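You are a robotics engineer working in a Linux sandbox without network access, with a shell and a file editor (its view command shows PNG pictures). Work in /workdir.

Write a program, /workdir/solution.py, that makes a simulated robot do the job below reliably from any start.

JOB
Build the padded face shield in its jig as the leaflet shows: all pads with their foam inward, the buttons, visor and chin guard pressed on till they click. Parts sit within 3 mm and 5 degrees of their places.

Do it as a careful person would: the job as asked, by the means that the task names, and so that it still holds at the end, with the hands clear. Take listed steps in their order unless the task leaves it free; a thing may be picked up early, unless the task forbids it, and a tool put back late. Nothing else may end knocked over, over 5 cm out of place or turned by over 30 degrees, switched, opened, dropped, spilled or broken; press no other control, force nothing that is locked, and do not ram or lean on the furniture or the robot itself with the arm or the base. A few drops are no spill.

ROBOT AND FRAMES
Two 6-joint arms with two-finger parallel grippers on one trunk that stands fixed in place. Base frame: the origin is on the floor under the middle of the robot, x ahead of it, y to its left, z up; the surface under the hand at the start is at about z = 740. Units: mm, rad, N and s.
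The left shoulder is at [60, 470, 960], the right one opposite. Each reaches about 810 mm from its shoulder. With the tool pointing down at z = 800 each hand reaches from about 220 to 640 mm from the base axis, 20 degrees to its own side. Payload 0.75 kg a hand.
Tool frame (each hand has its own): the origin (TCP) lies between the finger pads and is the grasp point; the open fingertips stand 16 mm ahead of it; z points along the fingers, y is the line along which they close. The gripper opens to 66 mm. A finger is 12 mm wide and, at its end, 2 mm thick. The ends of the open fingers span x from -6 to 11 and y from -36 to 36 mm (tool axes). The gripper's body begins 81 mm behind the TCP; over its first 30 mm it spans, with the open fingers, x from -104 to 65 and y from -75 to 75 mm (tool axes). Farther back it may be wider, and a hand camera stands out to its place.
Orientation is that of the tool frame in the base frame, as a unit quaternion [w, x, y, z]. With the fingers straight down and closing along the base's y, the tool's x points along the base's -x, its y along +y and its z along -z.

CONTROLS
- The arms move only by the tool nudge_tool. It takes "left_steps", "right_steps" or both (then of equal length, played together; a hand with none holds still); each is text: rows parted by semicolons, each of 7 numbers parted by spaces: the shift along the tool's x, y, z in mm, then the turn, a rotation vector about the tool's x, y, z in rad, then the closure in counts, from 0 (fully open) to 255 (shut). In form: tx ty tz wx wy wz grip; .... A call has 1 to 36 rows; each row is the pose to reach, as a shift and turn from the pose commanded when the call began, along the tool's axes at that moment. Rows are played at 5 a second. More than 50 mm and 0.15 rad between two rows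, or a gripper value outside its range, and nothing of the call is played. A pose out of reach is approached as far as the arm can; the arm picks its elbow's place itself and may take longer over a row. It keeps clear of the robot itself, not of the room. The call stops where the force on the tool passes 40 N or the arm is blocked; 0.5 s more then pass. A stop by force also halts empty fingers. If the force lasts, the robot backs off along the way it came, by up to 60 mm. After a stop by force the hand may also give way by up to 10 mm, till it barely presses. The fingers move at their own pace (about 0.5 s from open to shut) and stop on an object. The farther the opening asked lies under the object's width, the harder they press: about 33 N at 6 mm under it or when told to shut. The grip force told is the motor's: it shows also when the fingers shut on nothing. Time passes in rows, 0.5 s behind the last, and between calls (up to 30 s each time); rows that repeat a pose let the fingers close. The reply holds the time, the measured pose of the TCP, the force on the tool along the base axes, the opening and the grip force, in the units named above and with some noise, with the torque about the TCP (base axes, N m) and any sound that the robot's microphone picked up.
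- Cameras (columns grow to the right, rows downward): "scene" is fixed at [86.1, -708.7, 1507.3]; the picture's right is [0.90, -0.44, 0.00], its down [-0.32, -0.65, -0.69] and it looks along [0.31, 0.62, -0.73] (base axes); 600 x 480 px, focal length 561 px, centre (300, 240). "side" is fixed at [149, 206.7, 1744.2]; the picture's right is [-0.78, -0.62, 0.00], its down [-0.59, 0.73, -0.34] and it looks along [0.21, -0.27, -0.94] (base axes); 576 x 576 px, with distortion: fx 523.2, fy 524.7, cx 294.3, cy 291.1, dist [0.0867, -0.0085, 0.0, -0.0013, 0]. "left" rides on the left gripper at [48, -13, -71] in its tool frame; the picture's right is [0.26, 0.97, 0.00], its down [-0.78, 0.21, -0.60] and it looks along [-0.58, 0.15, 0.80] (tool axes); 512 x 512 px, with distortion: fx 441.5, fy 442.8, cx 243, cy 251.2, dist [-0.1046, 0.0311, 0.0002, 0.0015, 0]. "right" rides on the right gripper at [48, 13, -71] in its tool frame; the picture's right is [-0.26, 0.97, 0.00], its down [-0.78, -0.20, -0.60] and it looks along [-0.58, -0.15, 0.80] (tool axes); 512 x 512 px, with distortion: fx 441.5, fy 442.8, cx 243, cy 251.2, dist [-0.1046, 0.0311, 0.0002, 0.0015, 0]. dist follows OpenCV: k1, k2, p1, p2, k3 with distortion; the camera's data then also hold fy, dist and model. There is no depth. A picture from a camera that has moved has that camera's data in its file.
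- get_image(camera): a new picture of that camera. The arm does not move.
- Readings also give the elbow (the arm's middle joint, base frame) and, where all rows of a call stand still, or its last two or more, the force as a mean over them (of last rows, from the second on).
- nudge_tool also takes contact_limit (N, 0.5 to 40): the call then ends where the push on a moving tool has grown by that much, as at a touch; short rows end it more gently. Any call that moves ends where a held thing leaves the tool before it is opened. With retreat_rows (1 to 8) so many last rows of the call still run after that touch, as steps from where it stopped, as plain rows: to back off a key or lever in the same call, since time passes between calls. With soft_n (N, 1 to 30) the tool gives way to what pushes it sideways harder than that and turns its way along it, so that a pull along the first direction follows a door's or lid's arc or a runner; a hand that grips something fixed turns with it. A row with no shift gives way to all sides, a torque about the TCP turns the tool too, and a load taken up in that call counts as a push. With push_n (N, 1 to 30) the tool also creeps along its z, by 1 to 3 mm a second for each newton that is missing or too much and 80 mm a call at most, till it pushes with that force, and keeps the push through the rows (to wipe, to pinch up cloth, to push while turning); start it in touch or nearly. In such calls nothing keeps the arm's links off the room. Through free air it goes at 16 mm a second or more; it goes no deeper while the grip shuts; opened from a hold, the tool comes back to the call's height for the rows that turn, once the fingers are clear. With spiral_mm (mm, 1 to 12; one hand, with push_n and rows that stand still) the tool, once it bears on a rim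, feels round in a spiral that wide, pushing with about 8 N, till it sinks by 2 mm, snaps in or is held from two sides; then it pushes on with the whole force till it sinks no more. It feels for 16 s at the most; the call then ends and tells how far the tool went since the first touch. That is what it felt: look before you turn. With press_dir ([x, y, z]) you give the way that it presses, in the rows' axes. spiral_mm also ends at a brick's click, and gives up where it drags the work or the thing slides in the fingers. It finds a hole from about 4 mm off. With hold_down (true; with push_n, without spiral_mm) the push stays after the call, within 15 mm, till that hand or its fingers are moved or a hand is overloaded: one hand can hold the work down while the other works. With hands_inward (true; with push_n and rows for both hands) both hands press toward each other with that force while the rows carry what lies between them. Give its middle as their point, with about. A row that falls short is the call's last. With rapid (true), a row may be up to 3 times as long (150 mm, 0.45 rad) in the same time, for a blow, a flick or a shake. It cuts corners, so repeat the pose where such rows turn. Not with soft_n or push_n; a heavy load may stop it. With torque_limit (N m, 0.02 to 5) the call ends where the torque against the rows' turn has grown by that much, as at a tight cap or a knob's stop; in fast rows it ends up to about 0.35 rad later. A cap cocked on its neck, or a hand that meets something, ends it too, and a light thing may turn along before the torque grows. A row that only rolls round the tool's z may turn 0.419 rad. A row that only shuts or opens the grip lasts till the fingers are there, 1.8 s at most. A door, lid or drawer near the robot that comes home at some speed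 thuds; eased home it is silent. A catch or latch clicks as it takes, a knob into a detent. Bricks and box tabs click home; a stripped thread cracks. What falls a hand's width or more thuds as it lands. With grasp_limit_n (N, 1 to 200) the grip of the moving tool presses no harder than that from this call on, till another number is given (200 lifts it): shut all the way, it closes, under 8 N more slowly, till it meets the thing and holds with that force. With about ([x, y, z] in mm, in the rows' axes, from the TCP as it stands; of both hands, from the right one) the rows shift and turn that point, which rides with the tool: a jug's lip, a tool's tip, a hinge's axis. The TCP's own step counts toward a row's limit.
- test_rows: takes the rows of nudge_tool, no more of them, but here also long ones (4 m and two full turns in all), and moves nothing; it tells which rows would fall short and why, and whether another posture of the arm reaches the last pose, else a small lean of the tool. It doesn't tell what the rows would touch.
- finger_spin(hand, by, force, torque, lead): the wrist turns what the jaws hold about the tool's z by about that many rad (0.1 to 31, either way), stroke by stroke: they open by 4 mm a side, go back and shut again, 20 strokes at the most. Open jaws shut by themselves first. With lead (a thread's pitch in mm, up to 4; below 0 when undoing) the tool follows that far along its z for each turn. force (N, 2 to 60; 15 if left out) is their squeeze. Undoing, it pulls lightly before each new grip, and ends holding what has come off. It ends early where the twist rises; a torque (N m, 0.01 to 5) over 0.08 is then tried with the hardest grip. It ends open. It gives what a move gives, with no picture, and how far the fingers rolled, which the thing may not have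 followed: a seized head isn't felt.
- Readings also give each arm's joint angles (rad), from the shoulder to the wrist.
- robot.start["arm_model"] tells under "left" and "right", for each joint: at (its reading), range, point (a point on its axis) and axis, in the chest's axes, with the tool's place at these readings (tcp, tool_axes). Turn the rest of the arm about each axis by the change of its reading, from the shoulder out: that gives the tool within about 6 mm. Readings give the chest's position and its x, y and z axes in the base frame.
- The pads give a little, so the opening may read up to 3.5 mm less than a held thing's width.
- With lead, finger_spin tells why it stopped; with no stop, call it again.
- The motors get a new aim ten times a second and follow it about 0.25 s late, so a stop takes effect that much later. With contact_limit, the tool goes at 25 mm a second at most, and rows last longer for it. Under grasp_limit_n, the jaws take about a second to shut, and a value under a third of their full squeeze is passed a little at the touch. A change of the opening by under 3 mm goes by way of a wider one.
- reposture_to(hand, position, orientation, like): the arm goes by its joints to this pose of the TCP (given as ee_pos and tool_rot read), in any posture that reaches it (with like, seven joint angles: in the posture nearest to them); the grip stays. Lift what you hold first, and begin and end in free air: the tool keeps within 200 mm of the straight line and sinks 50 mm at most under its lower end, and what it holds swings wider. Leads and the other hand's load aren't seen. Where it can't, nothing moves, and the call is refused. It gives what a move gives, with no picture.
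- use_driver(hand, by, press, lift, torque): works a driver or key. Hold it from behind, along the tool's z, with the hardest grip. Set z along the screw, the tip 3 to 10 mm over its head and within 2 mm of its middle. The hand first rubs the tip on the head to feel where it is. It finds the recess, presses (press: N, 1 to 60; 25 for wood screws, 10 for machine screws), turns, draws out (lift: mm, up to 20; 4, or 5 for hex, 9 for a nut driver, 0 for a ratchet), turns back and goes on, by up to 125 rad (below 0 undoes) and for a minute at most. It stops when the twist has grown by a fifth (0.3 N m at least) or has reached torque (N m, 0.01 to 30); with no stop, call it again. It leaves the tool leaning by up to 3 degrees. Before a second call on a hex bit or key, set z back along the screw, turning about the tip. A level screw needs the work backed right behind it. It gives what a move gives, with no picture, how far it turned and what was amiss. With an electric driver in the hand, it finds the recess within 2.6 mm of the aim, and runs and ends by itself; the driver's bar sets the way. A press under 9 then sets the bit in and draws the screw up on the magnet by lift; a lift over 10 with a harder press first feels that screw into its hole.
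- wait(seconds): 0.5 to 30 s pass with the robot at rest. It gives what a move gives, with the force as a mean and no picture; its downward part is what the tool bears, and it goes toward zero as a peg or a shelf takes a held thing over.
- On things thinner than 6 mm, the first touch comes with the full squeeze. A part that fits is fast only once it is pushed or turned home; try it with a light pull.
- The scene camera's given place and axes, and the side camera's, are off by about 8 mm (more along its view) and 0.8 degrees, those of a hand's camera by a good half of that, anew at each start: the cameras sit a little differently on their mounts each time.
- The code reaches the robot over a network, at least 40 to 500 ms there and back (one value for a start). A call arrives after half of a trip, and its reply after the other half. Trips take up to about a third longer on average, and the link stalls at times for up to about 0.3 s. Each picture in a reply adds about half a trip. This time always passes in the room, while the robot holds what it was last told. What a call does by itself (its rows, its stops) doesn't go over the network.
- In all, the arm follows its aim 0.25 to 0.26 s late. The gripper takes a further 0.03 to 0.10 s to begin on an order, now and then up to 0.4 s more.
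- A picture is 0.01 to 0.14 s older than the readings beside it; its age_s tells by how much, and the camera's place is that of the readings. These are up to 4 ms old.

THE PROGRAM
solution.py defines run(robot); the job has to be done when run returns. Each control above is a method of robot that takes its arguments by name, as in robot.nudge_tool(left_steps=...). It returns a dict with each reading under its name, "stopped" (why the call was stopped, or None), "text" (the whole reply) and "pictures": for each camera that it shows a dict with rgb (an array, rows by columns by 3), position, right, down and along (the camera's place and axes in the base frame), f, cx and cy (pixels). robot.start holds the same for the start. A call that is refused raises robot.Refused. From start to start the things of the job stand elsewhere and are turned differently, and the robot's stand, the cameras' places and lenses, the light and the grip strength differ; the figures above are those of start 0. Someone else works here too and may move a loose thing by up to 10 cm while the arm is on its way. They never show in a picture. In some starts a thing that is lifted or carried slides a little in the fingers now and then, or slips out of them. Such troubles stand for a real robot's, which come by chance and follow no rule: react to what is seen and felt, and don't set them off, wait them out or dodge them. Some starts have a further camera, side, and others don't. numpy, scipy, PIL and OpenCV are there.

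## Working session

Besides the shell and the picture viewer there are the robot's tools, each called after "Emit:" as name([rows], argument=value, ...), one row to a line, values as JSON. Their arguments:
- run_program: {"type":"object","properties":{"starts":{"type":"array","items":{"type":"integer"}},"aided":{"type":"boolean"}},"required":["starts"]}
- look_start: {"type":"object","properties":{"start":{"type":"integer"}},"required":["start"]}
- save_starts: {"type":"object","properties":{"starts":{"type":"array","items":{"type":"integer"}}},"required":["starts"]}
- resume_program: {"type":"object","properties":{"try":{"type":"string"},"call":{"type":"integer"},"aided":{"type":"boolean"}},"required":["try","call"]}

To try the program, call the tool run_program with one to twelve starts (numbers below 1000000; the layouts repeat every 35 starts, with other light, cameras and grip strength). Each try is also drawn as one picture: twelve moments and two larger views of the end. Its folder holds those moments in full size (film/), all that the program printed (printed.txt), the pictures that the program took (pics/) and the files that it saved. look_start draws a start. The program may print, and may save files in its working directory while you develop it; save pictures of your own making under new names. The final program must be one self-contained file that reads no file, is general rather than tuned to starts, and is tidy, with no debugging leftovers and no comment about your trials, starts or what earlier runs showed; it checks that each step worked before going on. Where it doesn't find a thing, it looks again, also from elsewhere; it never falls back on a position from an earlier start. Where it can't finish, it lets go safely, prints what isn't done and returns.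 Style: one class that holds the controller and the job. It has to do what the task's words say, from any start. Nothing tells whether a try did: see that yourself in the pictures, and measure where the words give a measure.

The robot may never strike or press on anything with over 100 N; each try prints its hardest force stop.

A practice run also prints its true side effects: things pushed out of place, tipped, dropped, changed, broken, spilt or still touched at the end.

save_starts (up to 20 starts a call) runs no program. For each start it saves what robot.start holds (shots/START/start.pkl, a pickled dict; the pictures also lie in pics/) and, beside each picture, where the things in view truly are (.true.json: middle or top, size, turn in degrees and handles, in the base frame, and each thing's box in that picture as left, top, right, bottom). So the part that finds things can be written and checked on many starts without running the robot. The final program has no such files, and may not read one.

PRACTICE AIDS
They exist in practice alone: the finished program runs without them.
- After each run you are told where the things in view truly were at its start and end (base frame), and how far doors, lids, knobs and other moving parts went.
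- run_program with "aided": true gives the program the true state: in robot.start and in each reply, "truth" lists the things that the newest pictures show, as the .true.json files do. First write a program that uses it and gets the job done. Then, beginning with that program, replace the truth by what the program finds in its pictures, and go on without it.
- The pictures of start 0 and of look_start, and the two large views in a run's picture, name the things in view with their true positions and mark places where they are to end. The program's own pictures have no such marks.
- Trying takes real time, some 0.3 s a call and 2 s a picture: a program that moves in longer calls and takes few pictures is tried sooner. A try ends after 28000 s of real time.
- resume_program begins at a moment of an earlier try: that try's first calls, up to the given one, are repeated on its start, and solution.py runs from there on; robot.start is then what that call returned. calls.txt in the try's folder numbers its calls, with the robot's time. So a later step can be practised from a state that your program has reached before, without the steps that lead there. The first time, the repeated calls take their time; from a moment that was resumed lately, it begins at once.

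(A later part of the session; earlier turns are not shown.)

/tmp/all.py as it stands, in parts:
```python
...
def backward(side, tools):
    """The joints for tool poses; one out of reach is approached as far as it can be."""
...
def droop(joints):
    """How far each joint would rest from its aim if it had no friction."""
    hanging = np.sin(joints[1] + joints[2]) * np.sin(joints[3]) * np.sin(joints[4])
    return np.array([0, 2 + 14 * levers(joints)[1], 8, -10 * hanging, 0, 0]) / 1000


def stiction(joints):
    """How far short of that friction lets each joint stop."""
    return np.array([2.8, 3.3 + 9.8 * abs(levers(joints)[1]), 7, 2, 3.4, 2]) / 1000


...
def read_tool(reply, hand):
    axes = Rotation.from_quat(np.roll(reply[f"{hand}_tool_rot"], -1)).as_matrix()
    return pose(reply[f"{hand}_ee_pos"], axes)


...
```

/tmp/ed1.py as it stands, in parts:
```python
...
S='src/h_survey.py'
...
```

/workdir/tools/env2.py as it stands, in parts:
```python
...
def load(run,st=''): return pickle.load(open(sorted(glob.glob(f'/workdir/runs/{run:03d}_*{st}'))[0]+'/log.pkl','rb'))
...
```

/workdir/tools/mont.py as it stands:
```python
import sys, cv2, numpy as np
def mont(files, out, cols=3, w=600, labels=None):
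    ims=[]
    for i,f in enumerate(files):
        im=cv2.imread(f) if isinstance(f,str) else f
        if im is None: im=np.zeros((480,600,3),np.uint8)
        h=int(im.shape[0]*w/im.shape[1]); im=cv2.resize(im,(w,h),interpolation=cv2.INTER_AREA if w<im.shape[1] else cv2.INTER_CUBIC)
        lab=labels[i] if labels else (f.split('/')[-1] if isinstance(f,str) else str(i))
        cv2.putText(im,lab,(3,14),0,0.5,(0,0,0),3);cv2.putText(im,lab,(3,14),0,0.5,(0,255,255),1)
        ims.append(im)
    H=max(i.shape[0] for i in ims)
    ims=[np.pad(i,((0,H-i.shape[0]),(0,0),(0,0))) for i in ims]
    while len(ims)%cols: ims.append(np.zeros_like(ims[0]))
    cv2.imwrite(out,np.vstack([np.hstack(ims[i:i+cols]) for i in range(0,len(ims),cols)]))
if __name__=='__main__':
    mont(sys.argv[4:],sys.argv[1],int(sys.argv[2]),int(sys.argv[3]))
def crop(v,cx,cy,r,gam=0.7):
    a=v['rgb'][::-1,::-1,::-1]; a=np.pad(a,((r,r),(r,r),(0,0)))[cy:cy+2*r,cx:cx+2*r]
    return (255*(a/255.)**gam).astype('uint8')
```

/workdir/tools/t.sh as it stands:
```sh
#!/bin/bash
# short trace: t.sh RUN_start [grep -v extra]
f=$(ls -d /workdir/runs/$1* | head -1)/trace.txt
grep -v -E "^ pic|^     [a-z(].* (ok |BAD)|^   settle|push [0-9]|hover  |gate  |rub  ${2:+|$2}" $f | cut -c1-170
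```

```bash
cd /workdir && cat > /tmp/s3.py <<'E'
exec(open('/workdir/tools/env2.py').read())
np.set_printoptions(precision=2,suppress=True,linewidth=200)
L=pickle.load(open('/workdir/runs/031_start15/log.pkl','rb')); log=L['log']
for n in range(196,209):
    k,kw,o=log[n-1]
    if k=='get_image': continue
    for h,s in (('right',1),('left',-1)):
        q=backward(s,read_tool(o,h)); print(n,h[0],(q*1000).round(1),np.delete(o[h+'_joint angles'],2)*1000,end=' ')
    print()
for name,q,ch,aim,q2,push,a0,n in L['steps']:
    if 196<=n<=208 or 222<=n<=230: print(n,'ch',(ch*1000).round(1),'got',((q2-q)*1000).round(1),'aim-q2',((aim-q2)*1000).round(1),'daim',((aim-a0)*1000).round(1))
print(stiction(q)*1000,droop(q)*1000,q)
E
python3 /tmp/s3.py
```

```text
196 r [1454.7  559.1 1370.5 -447.  1027.1 1021.9] [1454.  560. 1370. -445. 1026. 1019.] 196 l [ 823.7  501.6 1784.6   60.4  829.1  386.8] [ 824.  503. 1784.   59.  827.  387.] 
197 r [1454.3  558.1 1372.2 -446.9 1024.2 1021.6] [1454.  562. 1368. -445. 1026. 1019.] 197 l [ 824.4  502.2 1779.6   60.9  830.7  387.2] [ 824.  504. 1778.   63.  831.  386.] 
198 r [1454.1  559.1 1371.4 -447.  1023.9 1021.6] [1454.  562. 1368. -445. 1026. 1019.] 198 l [ 822.9  502.3 1779.4   66.9  837.6  380. ] [ 824.  504. 1778.   66.  836.  380.] 
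201 r [1454.2  559.8 1370.2 -446.9 1024.4 1021.4] [1454.  562. 1367. -445. 1026. 1019.] 201 l [ 822.9  502.2 1778.6   66.8  838.4  380.1] [ 824.  504. 1777.   66.  838.  380.] 
202 r [1454.2  560.  1369.5 -446.7 1024.8 1021.1] [1454.  562. 1367. -445. 1026. 1019.] 202 l [ 824.5  501.8 1778.6   64.5  832.5  387. ] [ 824.  504. 1775.   66.  834.  386.] 
203 r [1454.2  560.3 1368.9 -446.7 1025.1 1021. ] [1454.  562. 1367. -445. 1026. 1019.] 203 l [ 824.1  502.2 1777.3   63.7  836.2  387.2] [ 824.  504. 1775.   65.  836.  386.] 
204 r [1454.2  560.3 1368.9 -446.7 1025.1 1021. ] [1454.  562. 1367. -445. 1026. 1019.] 204 l [ 823.3  504.5 1777.5   65.4  835.5  383.2] [ 824.  506. 1775.   65.  836.  384.] 
205 r [1454.   560.7 1368.3 -446.6 1025.3 1020.7] [1454.  562. 1365. -445. 1026. 1019.] 205 l [ 823.2  505.5 1775.7   68.3  839.7  379.4] [ 824.  506. 1775.   68.  838.  379.] 
206 r [1454.4  559.8 1369.4 -446.7 1025.1 1021.2] [1454.  564. 1365. -445. 1026. 1019.] 206 l [ 823.7  505.2 1786.6   67.6  812.9  381.4] [ 824.  508. 1785.   68.  813.  380.] 
207 r [1454.4  559.8 1369.4 -446.7 1025.1 1021.2] [1454.  564. 1365. -445. 1026. 1019.] 207 l [ 823.7  506.2 1786.7   66.2  810.3  382.3] [ 824.  508. 1785.   65.  810.  382.] 
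208 r [1454.4  560.2 1368.8 -446.6 1025.4 1021.1] [1454.  564. 1365. -445. 1028. 1019.] 208 l [ 823.6  506.1 1787.8   66.2  809.3  382.1] [ 824.  508. 1785.   65.  810.  382.] 
196 ch [ -0.   29.1  -0.   -3.9 -28.6  -5. ] got [ -0.4  32.4  -0.3  -6.9 -27.4  -5.5] aim-q2 [ 0.4 -6.9 -7.7  1.3 -4.6 -1.4] daim [ -1.4  33.8  -2.3  -7.3 -35.5  -2.7]
197 ch [-0.   0.  -0.   3.5 -2.7 -0. ] got [ 0.6  0.6 -5.   0.5  1.6  0.5] aim-q2 [ -0.6 -19.2  -3.    5.3  -7.5  -0.5] daim [ -0.4 -11.6  -0.3   4.5  -1.2   1.4]
198 ch [-0.   0.  -0.   1.7  3.2 -0. ] got [-1.4  0.1 -0.2  6.   6.9 -7.2] aim-q2 [  1.4 -18.7  -7.8  -2.1  -0.5   7.2] daim [ 0.6  0.6 -5.  -1.4 13.9  0.5]
201 ch [-0. -0. -0. -0. -0.  4.] got [ 0.1  0.  -0.9 -0.2  2.3  0.8] aim-q2 [ -0.1 -18.6  -7.1   0.6  -2.3   5.2] daim [-1.5  0.  -0.   2.6 -1.  -2. ]
202 ch [-0.   0.  -0.  -0.  -1.5  3.3] got [ 1.6 -0.4 -0.  -2.3 -5.9  6.9] aim-q2 [ -1.6 -18.1  -8.    2.7   1.4  -1.7] daim [ 0.1  0.  -0.9 -0.2 -2.1  0.1]
203 ch [-0.  -0.  -0.  -1.4  3.5 -0. ] got [-0.4  0.4 -1.3 -0.8  3.7  0.2] aim-q2 [  0.4 -19.   -6.7  -2.1   3.   -0.2] daim [ 1.6 -0.4 -0.  -5.5  5.3  1.7]
204 ch [-0.   2.7 -0.  -0.  -0.  -0. ] got [-0.9  2.3  0.2  1.7 -0.7 -4. ] aim-q2 [ 0.9 -6.5 -8.2 -1.3  0.7  4. ] daim [-0.4 14.7 -1.3  2.4 -3.   0.2]
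205 ch [-0.  -0.  -0.   0.7 -0.  -0. ] got [-0.1  1.  -1.8  2.9  4.2 -3.8] aim-q2 [  0.1 -19.6  -6.2  -0.2  -4.2   3.8] daim [ -0.9 -12.1   0.2   4.1  -0.7  -4. ]
206 ch [ -0.   -0.   16.2  -1.5 -31.1   5.2] got [  0.6  -0.2  10.9  -0.7 -26.8   2. ] aim-q2 [ -0.6 -18.3   4.2  -2.4  -7.6   5.2] daim [ -0.1   1.   21.3  -2.9 -30.3   3.3]
207 ch [-0.   7.2 -0.  -2.2 -0.   4.7] got [ 0.   0.9  0.1 -1.4 -2.6  0.9] aim-q2 [-0.   0.9 -8.1 -2.3  2.6  5.8] daim [  0.6  20.2 -12.2  -1.4   7.6   1.5]
208 ch [-0.   8.8 -0.  -0.  -0.   2.5] got [-0.1 -0.1  1.1  0.1 -1.  -0.2] aim-q2 [ 0.1  7.9 -6.8 -0.6  1.3  4.7] daim [ 0.   6.8  2.4  1.8 -2.3 -1.4]
222 ch [ -0.   41.6  -0.   -0.  -31.9  -0. ] got [ -0.6  40.8   2.1   1.2 -37.1  -5.4] aim-q2 [  0.6  -2.9 -10.1  -0.8   1.8   5.4] daim [ -0.7  64.   -6.9  -1.7 -31.8  -2.2]
225 ch [-0.  -0.  -0.   3.4  3.5 -0. ] got [ 1.  -1.3  1.3  1.   4.7 -1. ] aim-q2 [ -1.  -17.2  -9.3   4.7   2.    1. ] daim [ -1.9 -14.6   1.2   8.5   3.5  -8.6]
226 ch [-0.  -0.   0.  -0.  -1.4  4.2] got [ 0.1  0.5 -1.  -0.   0.4  0.2] aim-q2 [ -0.1 -19.   -7.    0.4  -4.8   6. ] daim [ 1.  -1.3  1.3 -4.3 -6.4  5.2]
227 ch [-0.   8.2 -0.  -0.  -7.7  5.1] got [  0.1   6.   -1.8  -2.  -10.6   8.9] aim-q2 [-0.1 -2.8 -6.2  2.4 -0.5 -1.8] daim [ 0.1 22.2 -1.  -0.  -6.3  1.1]
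228 ch [-0.   9.3  0.   2.2 -0.  -4.1] got [ 0.2  3.6 -0.7  0.9  1.6 -2.4] aim-q2 [-0.2  0.8 -7.3  3.6 -1.6 -3.7] daim [ 0.1  7.2 -1.8  2.1  0.5 -4.3]
229 ch [-0.   6.3 -0.   0.8 -0.  -1.1] got [-0.6  1.6 -2.1  1.5  2.2 -1.5] aim-q2 [ 0.6 -1.  -5.9  1.4 -2.2 -1.4] daim [ 0.2 -0.2 -0.7 -0.7  1.6  0.9]
230 ch [-0.   6.6 -0.  -0.  -0.  -0. ] got [-0.   0.6 -0.6 -0.   0.1 -0. ] aim-q2 [ 0.   4.4 -5.1 -0.5  0.2 -0. ] daim [-0.6  5.9  0.2 -1.9  2.5  1.3]
[ 2.8  17.92  7.    2.    3.4   2.  ] [ 0.   22.88  8.    3.85  0.    0.  ] [ 1.    0.57  0.87 -0.41  1.32 -1.02]
```

```bash
cd /workdir && cat > /tmp/s4.py <<'E'
exec(open('/workdir/tools/env2.py').read())
np.set_printoptions(precision=2,suppress=True,linewidth=200)
rows=pickle.load(open('/tmp/steps.pkl','rb'))
key=np.array([r[0]+r[1] for r in rows]); q,ch,aim,q2,a0=(np.array([r[i] for r in rows]) for i in (2,3,4,5,6))
mad=lambda r:1.48*np.median(abs(r))
D=np.array([droop(x) for x in q2]); S=np.array([stiction(x) for x in q2])
for g in (0,0.15,0.3,0.5,0.7):
    out=[[] for _ in range(6)]
    for k in np.unique(key):
        b=np.zeros(6)
        for i in np.flatnonzero(key==k):
            mv=q2[i]-q[i]; r=q2[i]-aim[i]-D[i]+np.sign(mv)*S[i]
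            for j in range(6):
                if abs(mv[j])>0.0025:
                    if np.sign(ch[i,j])==np.sign(mv[j]): out[j].append(r[j]-b[j])
                    b[j]+=g*(np.clip(r[j],-.015,.015)-b[j])
    print(g,np.array([mad(np.array(o))*1000 for o in out]))
# elbow residual vs size of the move, direction
j=2; mv=(q2-q)[:,j]*1000; e=(q2-aim)[:,j]*1000
for lo,hi in ((-200,-30),(-30,-10),(-10,-5),(-5,-2.5),(-2.5,-1),(-1,1),(1,2.5),(2.5,5),(5,10),(10,30),(30,200)):
    m=(mv>lo)&(mv<=hi); print(lo,hi,m.sum(),np.percentile(e[m],[10,25,50,75,90]) if m.any() else '')
print('held still: elbow got',np.percentile(mv[ch[:,2]==0],[5,25,50,75,95]))
for j in range(6): print(j,'still',np.percentile((q2-q)[abs(ch[:,j])<1e-7,j]*1000,[5,25,50,75,95]))
E
python3 /tmp/s4.py
```

```text
0 [2.04 3.01 6.28 3.4  4.39 3.89]
0.15 [2.02 3.49 6.11 3.67 4.65 4.1 ]
0.3 [2.12 3.83 6.13 3.83 4.96 4.36]
0.5 [2.2  4.29 6.92 4.08 5.26 5.09]
0.7 [2.52 4.27 8.45 4.43 5.82 5.58]
-200 -30 23 [ 6.16 15.55 19.25 24.28 32.78]
-30 -10 101 [-4.7   0.97 10.4  21.98 25.75]
-10 -5 152 [-0.97  0.87  2.07 11.51 14.79]
-5 -2.5 257 [3.26 3.85 4.57 5.22 5.49]
-2.5 -1 445 [5.64 5.93 6.39 6.73 6.9 ]
-1 1 963 [7.11 7.41 7.97 8.43 8.76]
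1 2.5 402 [-0.17  9.16  9.6   9.97 10.32]
2.5 5 297 [-3.12 10.56 11.11 11.93 12.6 ]
5 10 197 [-3.93  0.22 13.08 14.65 15.94]
10 30 182 [-7.41 -4.42  0.59  7.14 18.89]
30 200 153 [-8.01 -4.62  0.47  3.9   9.12]
held still: elbow got [-5.16 -1.48 -0.04  1.41  5.1 ]
0 still [-1.24 -0.39 -0.    0.35  1.16]
1 still [-2.92 -0.71 -0.03  0.85  2.76]
2 still [-5.16 -1.48 -0.04  1.41  5.1 ]
3 still [-3.83 -1.19 -0.01  0.94  4.02]
4 still [-5.6  -2.16 -0.05  1.27  5.38]
5 still [-4.7  -1.43 -0.06  1.2   4.73]
```

```bash
cd /workdir && for d in runs/02[6-9]_start* runs/03[01]_start*; do [ -f $d/trace.txt ] && awk -v d=$d '/=====/{p=$3; if(p=="strap"){printf "\n%s %s lean %s: ",substr(d,6),$4,$10}} p=="strap" && /gate /{g=1} p=="strap"&&g&&/ push /{printf "%s ",$6} /pressed/{g=0} p=="strap"&&/ end[0-9]/{printf "| end %s",$5} p=="strap"&&/stuck/{printf "STUCK "}' $d/trace.txt; done | cut -c1-200
```

```text
026_start0 left lean : 
026_start0 left lean : 
026_start0 left lean : 
026_start0 left lean : 18.1 16.0 13.8 10.2 7.2 4.0 2.5 2.6 2.4 
027_start0 left lean : 19.2 18.5 17.8 STUCK 22.1 16.6 15.2 15.1 15.1 13.0 11.4 7.1 4.1 2.1 1.9 2.0 
027_start1 left lean : 17.8 14.9 11.5 8.6 6.2 3.8 0.7 0.6 0.5 
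027_start2 left lean : 20.5 19.1 16.0 14.7 12.6 8.8 4.6 3.0 2.6 1.2 1.0 
027_start3 left lean : 
027_start3 left lean : 22.0 16.7 15.5 15.5 15.4 15.0 9.9 6.1 4.1 3.1 0.9 0.7 0.7 
027_start4 left lean : 17.5 14.7 12.6 9.5 8.3 4.4 0.9 1.5 1.6 
027_start5 left lean : 
027_start5 right lean : 19.5 16.8 14.1 12.5 9.7 6.2 4.5 3.7 1.0 0.8 0.7 
028_start10 left lean 21: -5.9 -8.2 -9.8 -10.4 -12.7 -12.8 -12.8 
028_start10 right lean 0: 12.5 22.4 20.5 21.0 21.0 21.0 19.1 15.2 15.6 14.3 10.5 6.6 4.0 2.1 1.7 1.5 | end 0.4
028_start11 left lean 0: 20.9 16.5 14.9 10.5 7.1 3.3 1.7 1.6 1.5 | end 0.5
028_start20 left lean 21: -5.4 -5.6 -10.2 -14.2 -15.3 -14.9 -15.0 -14.7 
028_start20 left lean 14: 15.2 20.5 21.0 21.3 21.3 21.4 21.5 21.6 21.6 20.3 18.3 15.2 15.2 15.2 13.4 12.6 10.7 8.2 6.1 4.3 3.3 1.2 1.2 | end 0.8
028_start3 left lean 14: -4.9 -6.4 -7.2 -14.2 -15.1 -14.7 -14.7 
028_start3 left lean 14: 14.5 20.5 20.3 20.8 17.9 16.5 11.6 7.1 5.4 3.9 1.1 0.7 0.6 | end 0.5
028_start4 left lean 14: 19.3 19.2 17.2 17.0 STUCK 23.8 20.6 22.1 22.2 22.0 22.0 22.2 20.3 20.2 18.7 16.0 16.1 13.8 8.3 3.9 0.8 0.5 0.5 | end 0.2
028_start5 left lean 42: 17.9 14.0 13.2 9.9 8.2 7.2 4.7 3.0 0.9 -0.2 -0.4 -0.5 | end 0.3
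028_start6 left lean 21: 21.9 19.4 16.4 13.2 9.8 7.1 2.3 0.5 0.5 0.8 | end -0.1
028_start7 left lean 7: 21.2 15.6 15.2 15.5 13.8 11.5 10.1 6.3 5.8 1.1 1.1 1.3 | end 0.0
028_start8 left lean 28: 21.0 17.7 14.6 11.1 8.5 5.8 2.8 1.2 0.8 0.8 | end 0.7
028_start9 left lean 0: 19.6 19.4 12.6 9.2 6.1 2.0 0.9 0.9 1.0 | end 0.7
031_start10 left lean 28: -7.9 -10.6 -12.9 -15.1 -16.7 -16.8 -16.9 -16.8 
031_start10 left lean 21: 14.2 23.7 22.5 23.0 17.2 19.7 20.7 21.0 21.0 17.9 12.0 8.0 3.7 1.3 0.9 0.5 | end -1.1
031_start11 left lean 0: 21.4 18.5 16.9 14.6 11.7 9.0 6.3 2.7 1.0 1.1 1.2 | end 0.3
031_start15 left lean 0: 19.3 17.8 16.6 16.2 15.3 14.2 13.9 13.1 | end 21.9
031_start15 right lean 21: 19.8 16.9 14.0 9.6 5.4 1.5 0.6 0.6 | end 0.2
031_start17 left lean 7: 16.4 14.3 11.0 7.3 4.6 1.6 1.1 1.0 | end -0.6
031_start20 left lean 21: -5.9 -8.3 -10.7 -13.6 -13.4 -13.4 -13.3 
031_start20 left lean 14: 16.5 20.9 21.0 21.4 21.4 21.4 21.4 21.5 19.9 18.5 17.3 14.1 12.3 10.2 8.7 8.1 3.9 1.7 0.8 0.9 | end 0.4
031_start23 left lean 0: 19.4 15.1 9.9 6.1 1.5 1.3 1.3 | end 0.3
031_start33 left lean 0: 19.7 18.4 17.0 15.3 15.3 13.9 10.0 7.0 4.2 2.3 0.3 0.1 0.1 | end 0.3
031_start4 left lean 14: 20.1 18.4 18.0 17.0 16.6 STUCK 20.8 24.6 19.3 21.7 22.3 21.5 21.4 21.5 21.5 17.7 12.6 9.6 8.7 6.2 4.9 3.2 2.3 1.3 1.3 | end 0.5
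031_start5 left lean 42: 20.3 18.3 14.7 11.1 9.0 7.5 6.2 6.2 0.7 -0.1 -0.1 | end 0.4
031_start7 left lean 7: 18.7 16.8 15.2 15.1 13.3 11.1 8.4 5.7 3.1 2.1 1.8 | end 0.6
```

```bash
cd /workdir && grep -B22 -A14 'Setback: the chin guard is held amiss' runs/031_start20/trace.txt | cut -c1-150 | grep -v '^     [a-z].* ok  share'; echo; grep -B45 -A3 'Setback: the visor is not home' runs/031_start4/trace.txt | cut -c1-150| grep -v '^     [a-z].* ok  share'; tools/t.sh 031_start4 | tail -12 | cut -c1-150
```

```text
     chin guard BAD share 0.30 n 23 surprise 1.6 [ 1.5 -0.7 -0.4] [0.1 0.  2.1]
     chin guard BAD share 0.37 n 23 surprise 6.6 [-4.1 -8.6  0.5] [-0.   0.1  0. ]
   #813 refind chin guard left False 
   #814 picked [-0.6  0.  -0.6] gap 6.6
      push 0   #815 (-256.6 -181.0 -129.5 | -0.4 0.2 yaw 30.0) doubt 2.67 sdz 2.5 F [  6.  -19.1  -9. ] gap 6.6
 pic o192_l #816 (360.6 -113.7 793.9 | -0.5 42.9 yaw 155.5) gap 6.6
     chin guard BAD share 0.55 n 42 surprise 0.1 [-0.1 -0.  -0.2] [ 0.3  0.  -0.1]
      lineup   #816 (-257.3 -180.4 -129.3 | -0.5 0.3 yaw 30.0) doubt 2.62 sdz 2.5 F [  6.  -19.1  -9. ] gap 6.6
 pic o193_l #819 (643.8 87.8 951.1 | 0.1 42.8 yaw 125.1) gap 6.6
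 pic o194_r #822 (641.4 -58.5 1018.0 | -23.8 -52.3 yaw 12.6) gap 65.7
      hover    #822 (-4.7 25.9 29.8 | -0.0 -1.0 yaw 13.8) doubt 0.43 sdz 0.3 F [ 17.7 -10.1   0.2] gap 6.6
Setback: the chin guard is held amiss.
      push 0   #823 (-6.2 26.3 50.0 | 0.3 -0.7 yaw 13.6) doubt 0.61 sdz 0.5 F [-1.3  0.3 -7. ] gap 6.6
 pic o195_l #829 (598.6 265.3 794.4 | -0.5 43.0 yaw 81.8) gap 6.6
     frame BAD share 0.77 n 10 surprise 0.4 [-0.  -0.1 -0.2] [ 0.1  0.  -0. ]
      push 0   #830 (-76.4 198.8 -150.2 | -0.4 -1.4 yaw -30.2) doubt 0.80 sdz 0.6 F [ 2.5 -0.3  3.4] gap 6.6
      push 0   #831 (-76.9 198.9 -149.7 | -0.4 -1.1 yaw -30.2) doubt 0.80 sdz 0.6 F [ 5.7 -1.3 -0.9] gap 6.6
      push 0   #832 (-76.7 199.0 -149.8 | -0.4 -1.1 yaw -30.2) doubt 0.81 sdz 0.6 F [ 8.4 -2.  -2.1] gap 6.6
   settle 3 calls, left 1.08 [ 0.57 -0.73  1.52]
      gate     #832 (-76.7 199.0 -149.8 | -0.4 -1.1 yaw -30.2) doubt 0.81 sdz 0.6 F [ 8.4 -2.  -2.1] gap 6.6
      push 0   #833 (-77.1 200.0 -152.1 | 0.2 -0.6 yaw -30.2) doubt 0.82 sdz 0.7 F [-6.6  1.4  0.4] gap 6.6
      push 0   #834 (-76.5 199.7 -154.0 | 0.8 -0.3 yaw -29.9) doubt 0.83 sdz 0.7 F [ 4.4 -0.2 -2.8] gap 6.6
      push 0   #835 (-76.5 199.6 -156.7 | 1.0 -1.0 yaw -30.2) doubt 0.84 sdz 0.7 F [12.7 -1.9 -1.7] gap 6.6

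      push 0   #654 (-0.6 -0.2 16.6 | 0.4 0.1 yaw 0.3) doubt 0.79 sdz 0.7 F [ 3.3  5.5 -0.5] gap 0.2
      push 0   #655 (-0.2 0.1 16.9 | 0.4 0.0 yaw 0.3) doubt 0.79 sdz 0.7 F [ 5.8  5.3 -0.2] gap 0.2
      push 0   #656 (-0.1 0.0 16.9 | 0.4 0.0 yaw 0.3) doubt 0.79 sdz 0.7 F [5.6 5.9 0.4] gap 0.2
      push 0   #657 (-0.1 0.0 16.9 | 0.4 0.0 yaw 0.3) doubt 0.79 sdz 0.7 F [ 5.2  5.9 -0.1] gap 0.2
   settle 5 calls, left 0.60 [-0.12 -0.25  0.63]
      gate     #657 (-0.1 0.0 16.9 | 0.4 0.0 yaw 0.3) doubt 0.79 sdz 0.7 F [ 5.2  5.9 -0.1] gap 0.2
      push 0   #658 (0.5 1.0 14.8 | 0.8 -0.1 yaw 0.3) doubt 0.82 sdz 0.7 F [10.3  8.7  0.9] gap 0.2
      push 0   #659 (-0.0 0.8 12.9 | 0.8 0.1 yaw 0.1) doubt 0.83 sdz 0.7 F [9.  9.4 0.1] gap 0.2
      push 0   #660 (-0.6 0.5 10.4 | 0.8 0.2 yaw 0.1) doubt 0.83 sdz 0.7 F [8.7 9.5 1.3] gap 0.2
      push 0   #661 (-2.0 -1.0 9.1 | 0.5 0.3 yaw 0.2) doubt 0.84 sdz 0.7 F [-9.7 -7.8 -3.9] gap 0.2
      gate     #661 (-2.0 -1.0 9.1 | 0.5 0.3 yaw 0.2) doubt 0.84 sdz 0.7 F [-9.7 -7.8 -3.9] gap 0.2
      push 0   #662 (0.7 0.5 10.2 | 0.8 -0.2 yaw 0.3) doubt 0.86 sdz 0.7 F [9.  7.4 1.3] gap 0.2
      push 3   #663 (-1.9 -1.7 4.4 | 0.6 0.4 yaw -0.2) doubt 0.88 sdz 0.7 F [-2.3 -1.2 -1. ] gap 0.4
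      push 0   #664 (-0.7 1.4 6.0 | 0.9 -0.3 yaw 0.5) doubt 0.90 sdz 0.7 F [4.5 5.9 2.4] gap 0.2
      push 3   #665 (-0.9 -1.0 1.6 | 0.6 0.1 yaw -0.1) doubt 0.92 sdz 0.8 F [-13.4 -13.3   4.2] gap 0.2
      push 0   #666 (2.1 1.2 2.6 | 1.1 -0.6 yaw -0.0) doubt 0.97 sdz 0.8 F [14.5 13.6  3.9] gap 0.4
      push 3   #667 (0.5 0.8 2.3 | 1.1 -0.3 yaw 0.0) doubt 0.99 sdz 0.8 F [5.4 5.7 0.6] gap 0.4
      push 6   #668 (-1.1 -0.9 1.8 | 0.8 0.2 yaw -0.0) doubt 1.01 sdz 0.8 F [-0.7 -0.1  2.5] gap 0.4
      push 9   #669 (-1.0 -1.3 1.8 | 0.8 0.2 yaw -0.1) doubt 1.02 sdz 0.8 F [13.2 12.1 10.3] gap 0.2
      push 12  #670 (-0.7 -1.5 1.3 | 0.9 0.2 yaw -0.3) doubt 1.02 sdz 0.8 F [-7.6 -7.1 14.2] gap 0.2
      push 15  #671 (-1.3 -2.7 1.2 | 0.8 0.5 yaw -0.3) doubt 1.04 sdz 0.8 F [ 8.   8.9 13.6] gap 0.4
      push 18  #672 (-2.5 -4.6 0.9 | 0.7 0.8 yaw -0.5) doubt 1.05 sdz 0.8 F [13.3 12.9 17.3] gap 0.4
      push 21  #673 (-3.6 -6.3 -0.4 | 0.3 1.7 yaw -0.5) doubt 1.11 sdz 0.8 F [-11.  -10.3  20.1] gap 0.4
      push 24  #674 (-4.1 -7.2 -0.7 | -0.4 1.1 yaw -0.6) doubt 1.15 sdz 0.9 F [18.2 16.2 23. ] gap 0.4
      push 27  #675 (-4.1 -8.1 -0.7 | -0.1 1.5 yaw -0.8) doubt 1.17 sdz 0.9 F [-11.4 -10.7  26.5] gap 0.4
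      pressed  #675 (-4.1 -8.1 -0.7 | -0.1 1.5 yaw -0.8) doubt 1.17 sdz 0.9 F [-11.4 -10.7  26.5] gap 0.4
      push 1   #676 (-4.5 -6.1 0.1 | 0.1 1.4 yaw -0.8) doubt 1.17 sdz 0.9 F [12.9 12.5  4.2] gap 0.2
 pic o152_r #679 (572.4 -7.7 947.0 | 0.1 41.1 yaw -142.7) gap 8.8
 pic o153_l #680 (573.0 167.9 1048.2 | 14.3 -22.3 yaw 23.1) gap 66.0
 pic o154_r #683 (506.3 27.3 934.8 | 29.4 -32.2 yaw 120.7) gap 8.8
 pic o155_r #685 (577.1 -107.1 933.6 | 33.4 -50.4 yaw 171.3) gap 8.8
      end4     #685 (-1.3 -0.7 1.3 | 0.1 0.4 yaw 0.0) doubt 0.28 sdz 0.2
Setback: the visor is not home.
 pic o156_l #690 (568.8 79.7 952.4 | -5.7 -34.9 yaw -16.4) gap 66.0
   #703 picked [ 2.  -0.  -0.2] gap 0.2
   #705 nudge_tool None ['heard: snap']
      pressed  #705 (0.7 -0.5 1.1 | 0.0 0.2 yaw 0.1) doubt 6.52 sdz 2.3 F [12.2 -5.8  3.2] gap 0.2
   #712 stopover 5.7 chin guard [ 378. -156.]
   #712 ===== chin guard right cost 1.8 w 7.7 lean 7 cant 0 skew -0 [ 414. -395.]
   #721 picked [-0.8  0.   0.5] gap 6.6
   #738 ===== chin guard left cost 3.9 w 7.7 lean 35 cant 0 skew -0 [ 373. -160.]
   #751 picked [ 1.2 -0.   1.5] gap 6.8
      lineup   #753 (-227.0 -235.0 -131.0 | -0.4 -0.6 yaw 31.8) doubt 7.57 sdz 6.9 F [  6.4 -18.3  -7.9] gap 6.8
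   #777 nudge_tool None ['heard: snap']
      pressed  #777 (0.1 0.5 0.8 | -0.7 -0.2 yaw -0.3) doubt 0.60 sdz 0.6 F [ 1.3 -0.4  3. ] gap 6.8
The face shield is built.
```

```bash
cd /workdir && for d in runs/028_start* runs/03[01]_start*; do [ -f $d/trace.txt ] && awk '/=====/{p=$3} /heard: snap/{s=1} s&&/ push /{print p,$2,$6; s=0}' $d/trace.txt; done | sort -k1,1 -k2,2n | awk '{a[$1]=a[$1]" "$2"@"$3} END{for(k in a)print k,a[k]}'; grep -B50 -A1 'Setback: the temple pad is not home' runs/031_start33/trace.txt | cut -c1-150| grep -v '^     [a-z].* ok  share' | tail -32; tools/t.sh 031_start33 | grep -A6 'temple pad is not home' | cut -c1-150
```

```text
chin  0@0.2 0@0.3 0@0.3 0@0.3 0@0.4 0@0.7 0@0.7 0@1.2 3@-0.1 3@0.1 3@0.5 3@0.8 3@1.2
visor  0@0.5 0@1.0 0@1.1 0@1.1 0@1.1 0@2.0 3@-0.6 3@-2.0 3@0.5 3@0.8 3@0.8 3@0.9 3@1.5 6@1.9
button  0@-0.2 0@-0.2 0@-0.2 0@-0.6 0@0.0 0@0.0 0@0.1 0@0.1 0@0.2 0@0.2 0@0.2 0@0.2 0@0.3 0@0.4 0@0.4 0@0.5 0@0.5 0@0.6 0@0.6 0@0.7 0@0.7 0@0.7 0@0.7 0@0.7 0@0.9 0@0.9 0@0.9 0@1.1 0@1.5 0@1.5 0@1.5 3@-0.3 3@0.0 3@0.0 3@0.3 3@0.3 3@0.4 3@0.6 3@0.7 3@1.3
      push 0   #493 (-0.6 0.9 12.7 | 0.1 0.0 yaw -0.0) doubt 0.38 sdz 0.4 F [-0.7  2.1 -2.5] gap 17.4
      push 0   #494 (-0.7 0.9 12.8 | 0.0 0.0 yaw -0.0) doubt 0.38 sdz 0.4 F [-0.2 -0.3 -3.3] gap 17.4
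      push 0   #495 (-0.7 1.0 12.9 | 0.0 0.0 yaw -0.0) doubt 0.38 sdz 0.4 F [-0.6  0.1 -2.7] gap 17.4
   settle 5 calls, left 1.22 [ 0.66 -0.99  0.96]
      gate     #495 (-0.7 1.0 12.9 | 0.0 0.0 yaw -0.0) doubt 0.38 sdz 0.4 F [-0.6  0.1 -2.7] gap 17.4
      push 0   #496 (-0.8 0.1 9.4 | -0.2 0.0 yaw 0.1) doubt 0.41 sdz 0.5 F [-2.6  3.9  3.1] gap 17.4
      push 0   #497 (-1.0 0.1 5.8 | -0.1 0.0 yaw 0.1) doubt 0.43 sdz 0.5 F [-3.4  3.7  4.3] gap 17.4
      gate     #497 (-1.0 0.1 5.8 | -0.1 0.0 yaw 0.1) doubt 0.43 sdz 0.5 F [-3.4  3.7  4.3] gap 17.4
      push 0   #498 (-1.3 0.5 2.6 | -0.1 0.0 yaw 0.1) doubt 0.46 sdz 0.5 F [-4.7  4.9  9.4] gap 17.4
      push 0   #499 (-1.5 0.8 2.4 | -0.0 -0.1 yaw 0.2) doubt 0.47 sdz 0.5 F [-7.6  8.7 13.5] gap 17.4
      push 3   #500 (-1.5 1.0 2.4 | -0.1 -0.3 yaw 0.2) doubt 0.48 sdz 0.5 F [-7.9  8.2 13.8] gap 17.4
      push 3   #501 (-1.1 0.8 2.5 | -0.4 0.1 yaw 0.3) doubt 0.52 sdz 0.6 F [ 6.3 -5.1  3.3] gap 17.4
      push 3   #502 (-1.4 0.8 2.4 | -0.3 -0.1 yaw -0.0) doubt 0.55 sdz 0.6 F [-9.2  8.4 13. ] gap 17.4
      push 3   #503 (-0.1 0.7 2.6 | -0.2 0.1 yaw 0.2) doubt 0.57 sdz 0.6 F [ 5.8 -2.8  2.8] gap 17.4
      push 3   #504 (-2.2 1.7 2.3 | 0.1 0.5 yaw -0.2) doubt 0.58 sdz 0.6 F [-9.5  6.8 12.9] gap 17.4
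      push 3   #505 (0.5 1.3 2.3 | 0.1 0.6 yaw 0.6) doubt 0.60 sdz 0.6 F [ 8.4 -6.8  3.6] gap 17.4
      push 3   #506 (-5.7 2.3 2.2 | 0.1 0.3 yaw -0.3) doubt 0.63 sdz 0.7 F [-9.8  8.4 11.4] gap 17.4
      push 3   #507 (-2.2 0.0 2.6 | -0.7 -0.6 yaw 0.2) doubt 0.65 sdz 0.7 F [1.7 1.3 1.4] gap 17.4
      pressed  #507 (-2.2 0.0 2.6 | -0.7 -0.6 yaw 0.2) doubt 0.65 sdz 0.7 F [1.7 1.3 1.4] gap 17.4
      push 1   #508 (-1.8 -0.0 2.8 | -0.8 -0.7 yaw 0.2) doubt 0.65 sdz 0.7 F [-3.9  3.9 -0.7] gap 17.4
 pic o123_l #511 (367.8 198.0 810.1 | -0.6 -12.8 yaw 0.4) gap 27.4
 pic o124_r #512 (365.7 61.4 941.7 | -33.4 -13.9 yaw -29.4) gap 66.0
     temple pad BAD share 0.36 n 28 surprise 2.8 [-0.4 -0.4  1.3] [-0.5  0.9  0.2]
     jig BAD share 0.86 n 115 surprise 47.9 [ 0.9  0.  -0.2] [ 0.  -0.2 -0.3]
     temple pad BAD share 0.70 n 38 surprise 16.8 [-0.8 -1.7  2.7] [-5.1  5.3 21.6]
   #512 refind temple pad right False 
 pic o125_l #515 (281.6 255.6 873.9 | 3.0 11.4 yaw 134.8) gap 27.4
 pic o126_l #517 (347.3 207.3 826.0 | -13.8 -7.4 yaw -168.7) gap 27.4
 pic o127_r #519 (302.3 79.3 912.4 | 17.1 12.3 yaw -131.4) gap 66.0
      end5     #519 (-5.8 -0.5 2.2 | -3.4 3.6 yaw -0.4) doubt 0.15 sdz 0.2
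Setback: the temple pad is not home.
 pic o128_l #525 (308.8 159.1 940.2 | 7.6 -43.4 yaw 84.3) gap 66.0
Setback: the temple pad is not home.
   #525 ===== temple pad left cost 1.6 w 18.0 lean 0 cant 0 skew -0 [371. 203.]
   #533 picked [ 1.4 -0.  -0.7] gap 17.4
      pressed  #539 (-0.9 0.7 1.0 | 0.2 0.1 yaw -0.0) doubt 0.93 sdz 0.9 F [ 3.8 -2.6  1.3] gap 17.4
   #544 refind temple pad right None 
      end3     #546 (-0.6 0.1 -0.5 | -0.3 1.2 yaw 0.1) doubt 0.21 sdz 0.4
   #549 stopover 7.7 temple pad [308. -69.]
```

```bash
cd /workdir && for d in runs/02[6-9]_start* runs/03[01]_start*; do [ -f $d/trace.txt ] && awk -v d=$d '/=====/{p=$3" "$4; held=0} / picked /{held=1} /pressed|Setback/{held=0} held&&/refind.*True/{print substr(d,6),p,$0} /lost its part|missed/{print substr(d,6),p,$0}' $d/trace.txt; done | cut -c1-160; cat runs/031_start5/printed.txt | tail -5; ls runs/031_start5
```

```text
028_start5 frame left    #136 refind frame right True (-0.9 1.8 0.0 | 0.4 -0.4 yaw 0.2)
031_start15 wide pad    #400 refind wide pad right True (0.0 -0.2 -0.5 | -0.6 -0.4 yaw 0.0)
031_start20 chin guard    #790 refind chin guard right True (-0.4 -9.4 -1.0 | 1.1 0.0 yaw -5.4)
031_start4 wide pad    #395 refind wide pad left True (8.9 0.3 -1.8 | -0.1 -2.2 yaw -0.2)
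031_start5 button right    #225 refind button right True (0.8 0.1 1.7 | 0.2 -0.1 yaw 0.0)
calls 654 pics 154 cpu 157 setbacks 0 stuck 0 The face shield is built.
calls.txt
film
film.png
log.pkl
o001_r.jpg
o002_l.jpg
o003_l.jpg
o004_l.jpg
o005_l.jpg
o006_r.jpg
o007_r.jpg
o008_r.jpg
o009_r.jpg
o010_r.jpg
o011_r.jpg
o012_r.jpg
o013_r.jpg
o014_l.jpg
o015_l.jpg
o016_l.jpg
o017_l.jpg
o018_l.jpg
o019_r.jpg
o020_r.jpg
o021_r.jpg
o022_l.jpg
o023_l.jpg
o024_l.jpg
o025_l.jpg
o026_l.jpg
o027_l.jpg
o028_l.jpg
o029_l.jpg
o030_l.jpg
o031_l.jpg
o032_r.jpg
o033_l.jpg
o034_r.jpg
o035_l.jpg
o036_r.jpg
o037_l.jpg
o038_l.jpg
o039_l.jpg
o040_l.jpg
o041_l.jpg
o042_l.jpg
o043_r.jpg
o044_l.jpg
o045_r.jpg
o046_l.jpg
o047_r.jpg
o048_l.jpg
o049_l.jpg
o050_l.jpg
o051_l.jpg
o052_l.jpg
o053_r.jpg
o054_l.jpg
o055_r.jpg
o056_r.jpg
o057_r.jpg
o058_r.jpg
o059_r.jpg
o060_r.jpg
o061_r.jpg
o062_l.jpg
o063_r.jpg
o064_l.jpg
o065_l.jpg
o066_r.jpg
o067_r.jpg
o068_r.jpg
o069_r.jpg
o070_r.jpg
o071_l.jpg
o072_r.jpg
o073_l.jpg
o074_r.jpg
o075_l.jpg
o076_r.jpg
o077_r.jpg
o078_r.jpg
o079_r.jpg
o080_r.jpg
o081_l.jpg
o082_r.jpg
o083_l.jpg
o084_r.jpg
o085_l.jpg
o086_r.jpg
o087_r.jpg
o088_r.jpg
o089_r.jpg
o090_r.jpg
o091_r.jpg
o092_l.jpg
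o093_r.jpg
o094_l.jpg
o095_r.jpg
o096_l.jpg
o097_r.jpg
o098_r.jpg
o099_r.jpg
o100_r.jpg
o101_r.jpg
o102_l.jpg
o103_r.jpg
o104_l.jpg
o105_r.jpg
o106_l.jpg
o107_r.jpg
o108_r.jpg
o109_r.jpg
o110_r.jpg
o111_r.jpg
o112_l.jpg
o113_r.jpg
o114_l.jpg
o115_r.jpg
o116_l.jpg
o117_r.jpg
o118_r.jpg
o119_r.jpg
o120_r.jpg
o121_r.jpg
o122_r.jpg
o123_r.jpg
o124_r.jpg
o125_r.jpg
o126_r.jpg
o127_r.jpg
o128_r.jpg
o129_r.jpg
o130_r.jpg
o131_r.jpg
o132_l.jpg
o133_r.jpg
o134_l.jpg
o135_r.jpg
o136_l.jpg
o137_r.jpg
o138_r.jpg
o139_r.jpg
o140_r.jpg
o141_r.jpg
o142_l.jpg
o143_r.jpg
o144_l.jpg
o145_l.jpg
o146_r.jpg
o147_r.jpg
o148_r.jpg
o149_r.jpg
o150_r.jpg
o151_l.jpg
o152_r.jpg
o153_l.jpg
o154_l.jpg
pics
printed.txt
solution.py
trace.txt
```

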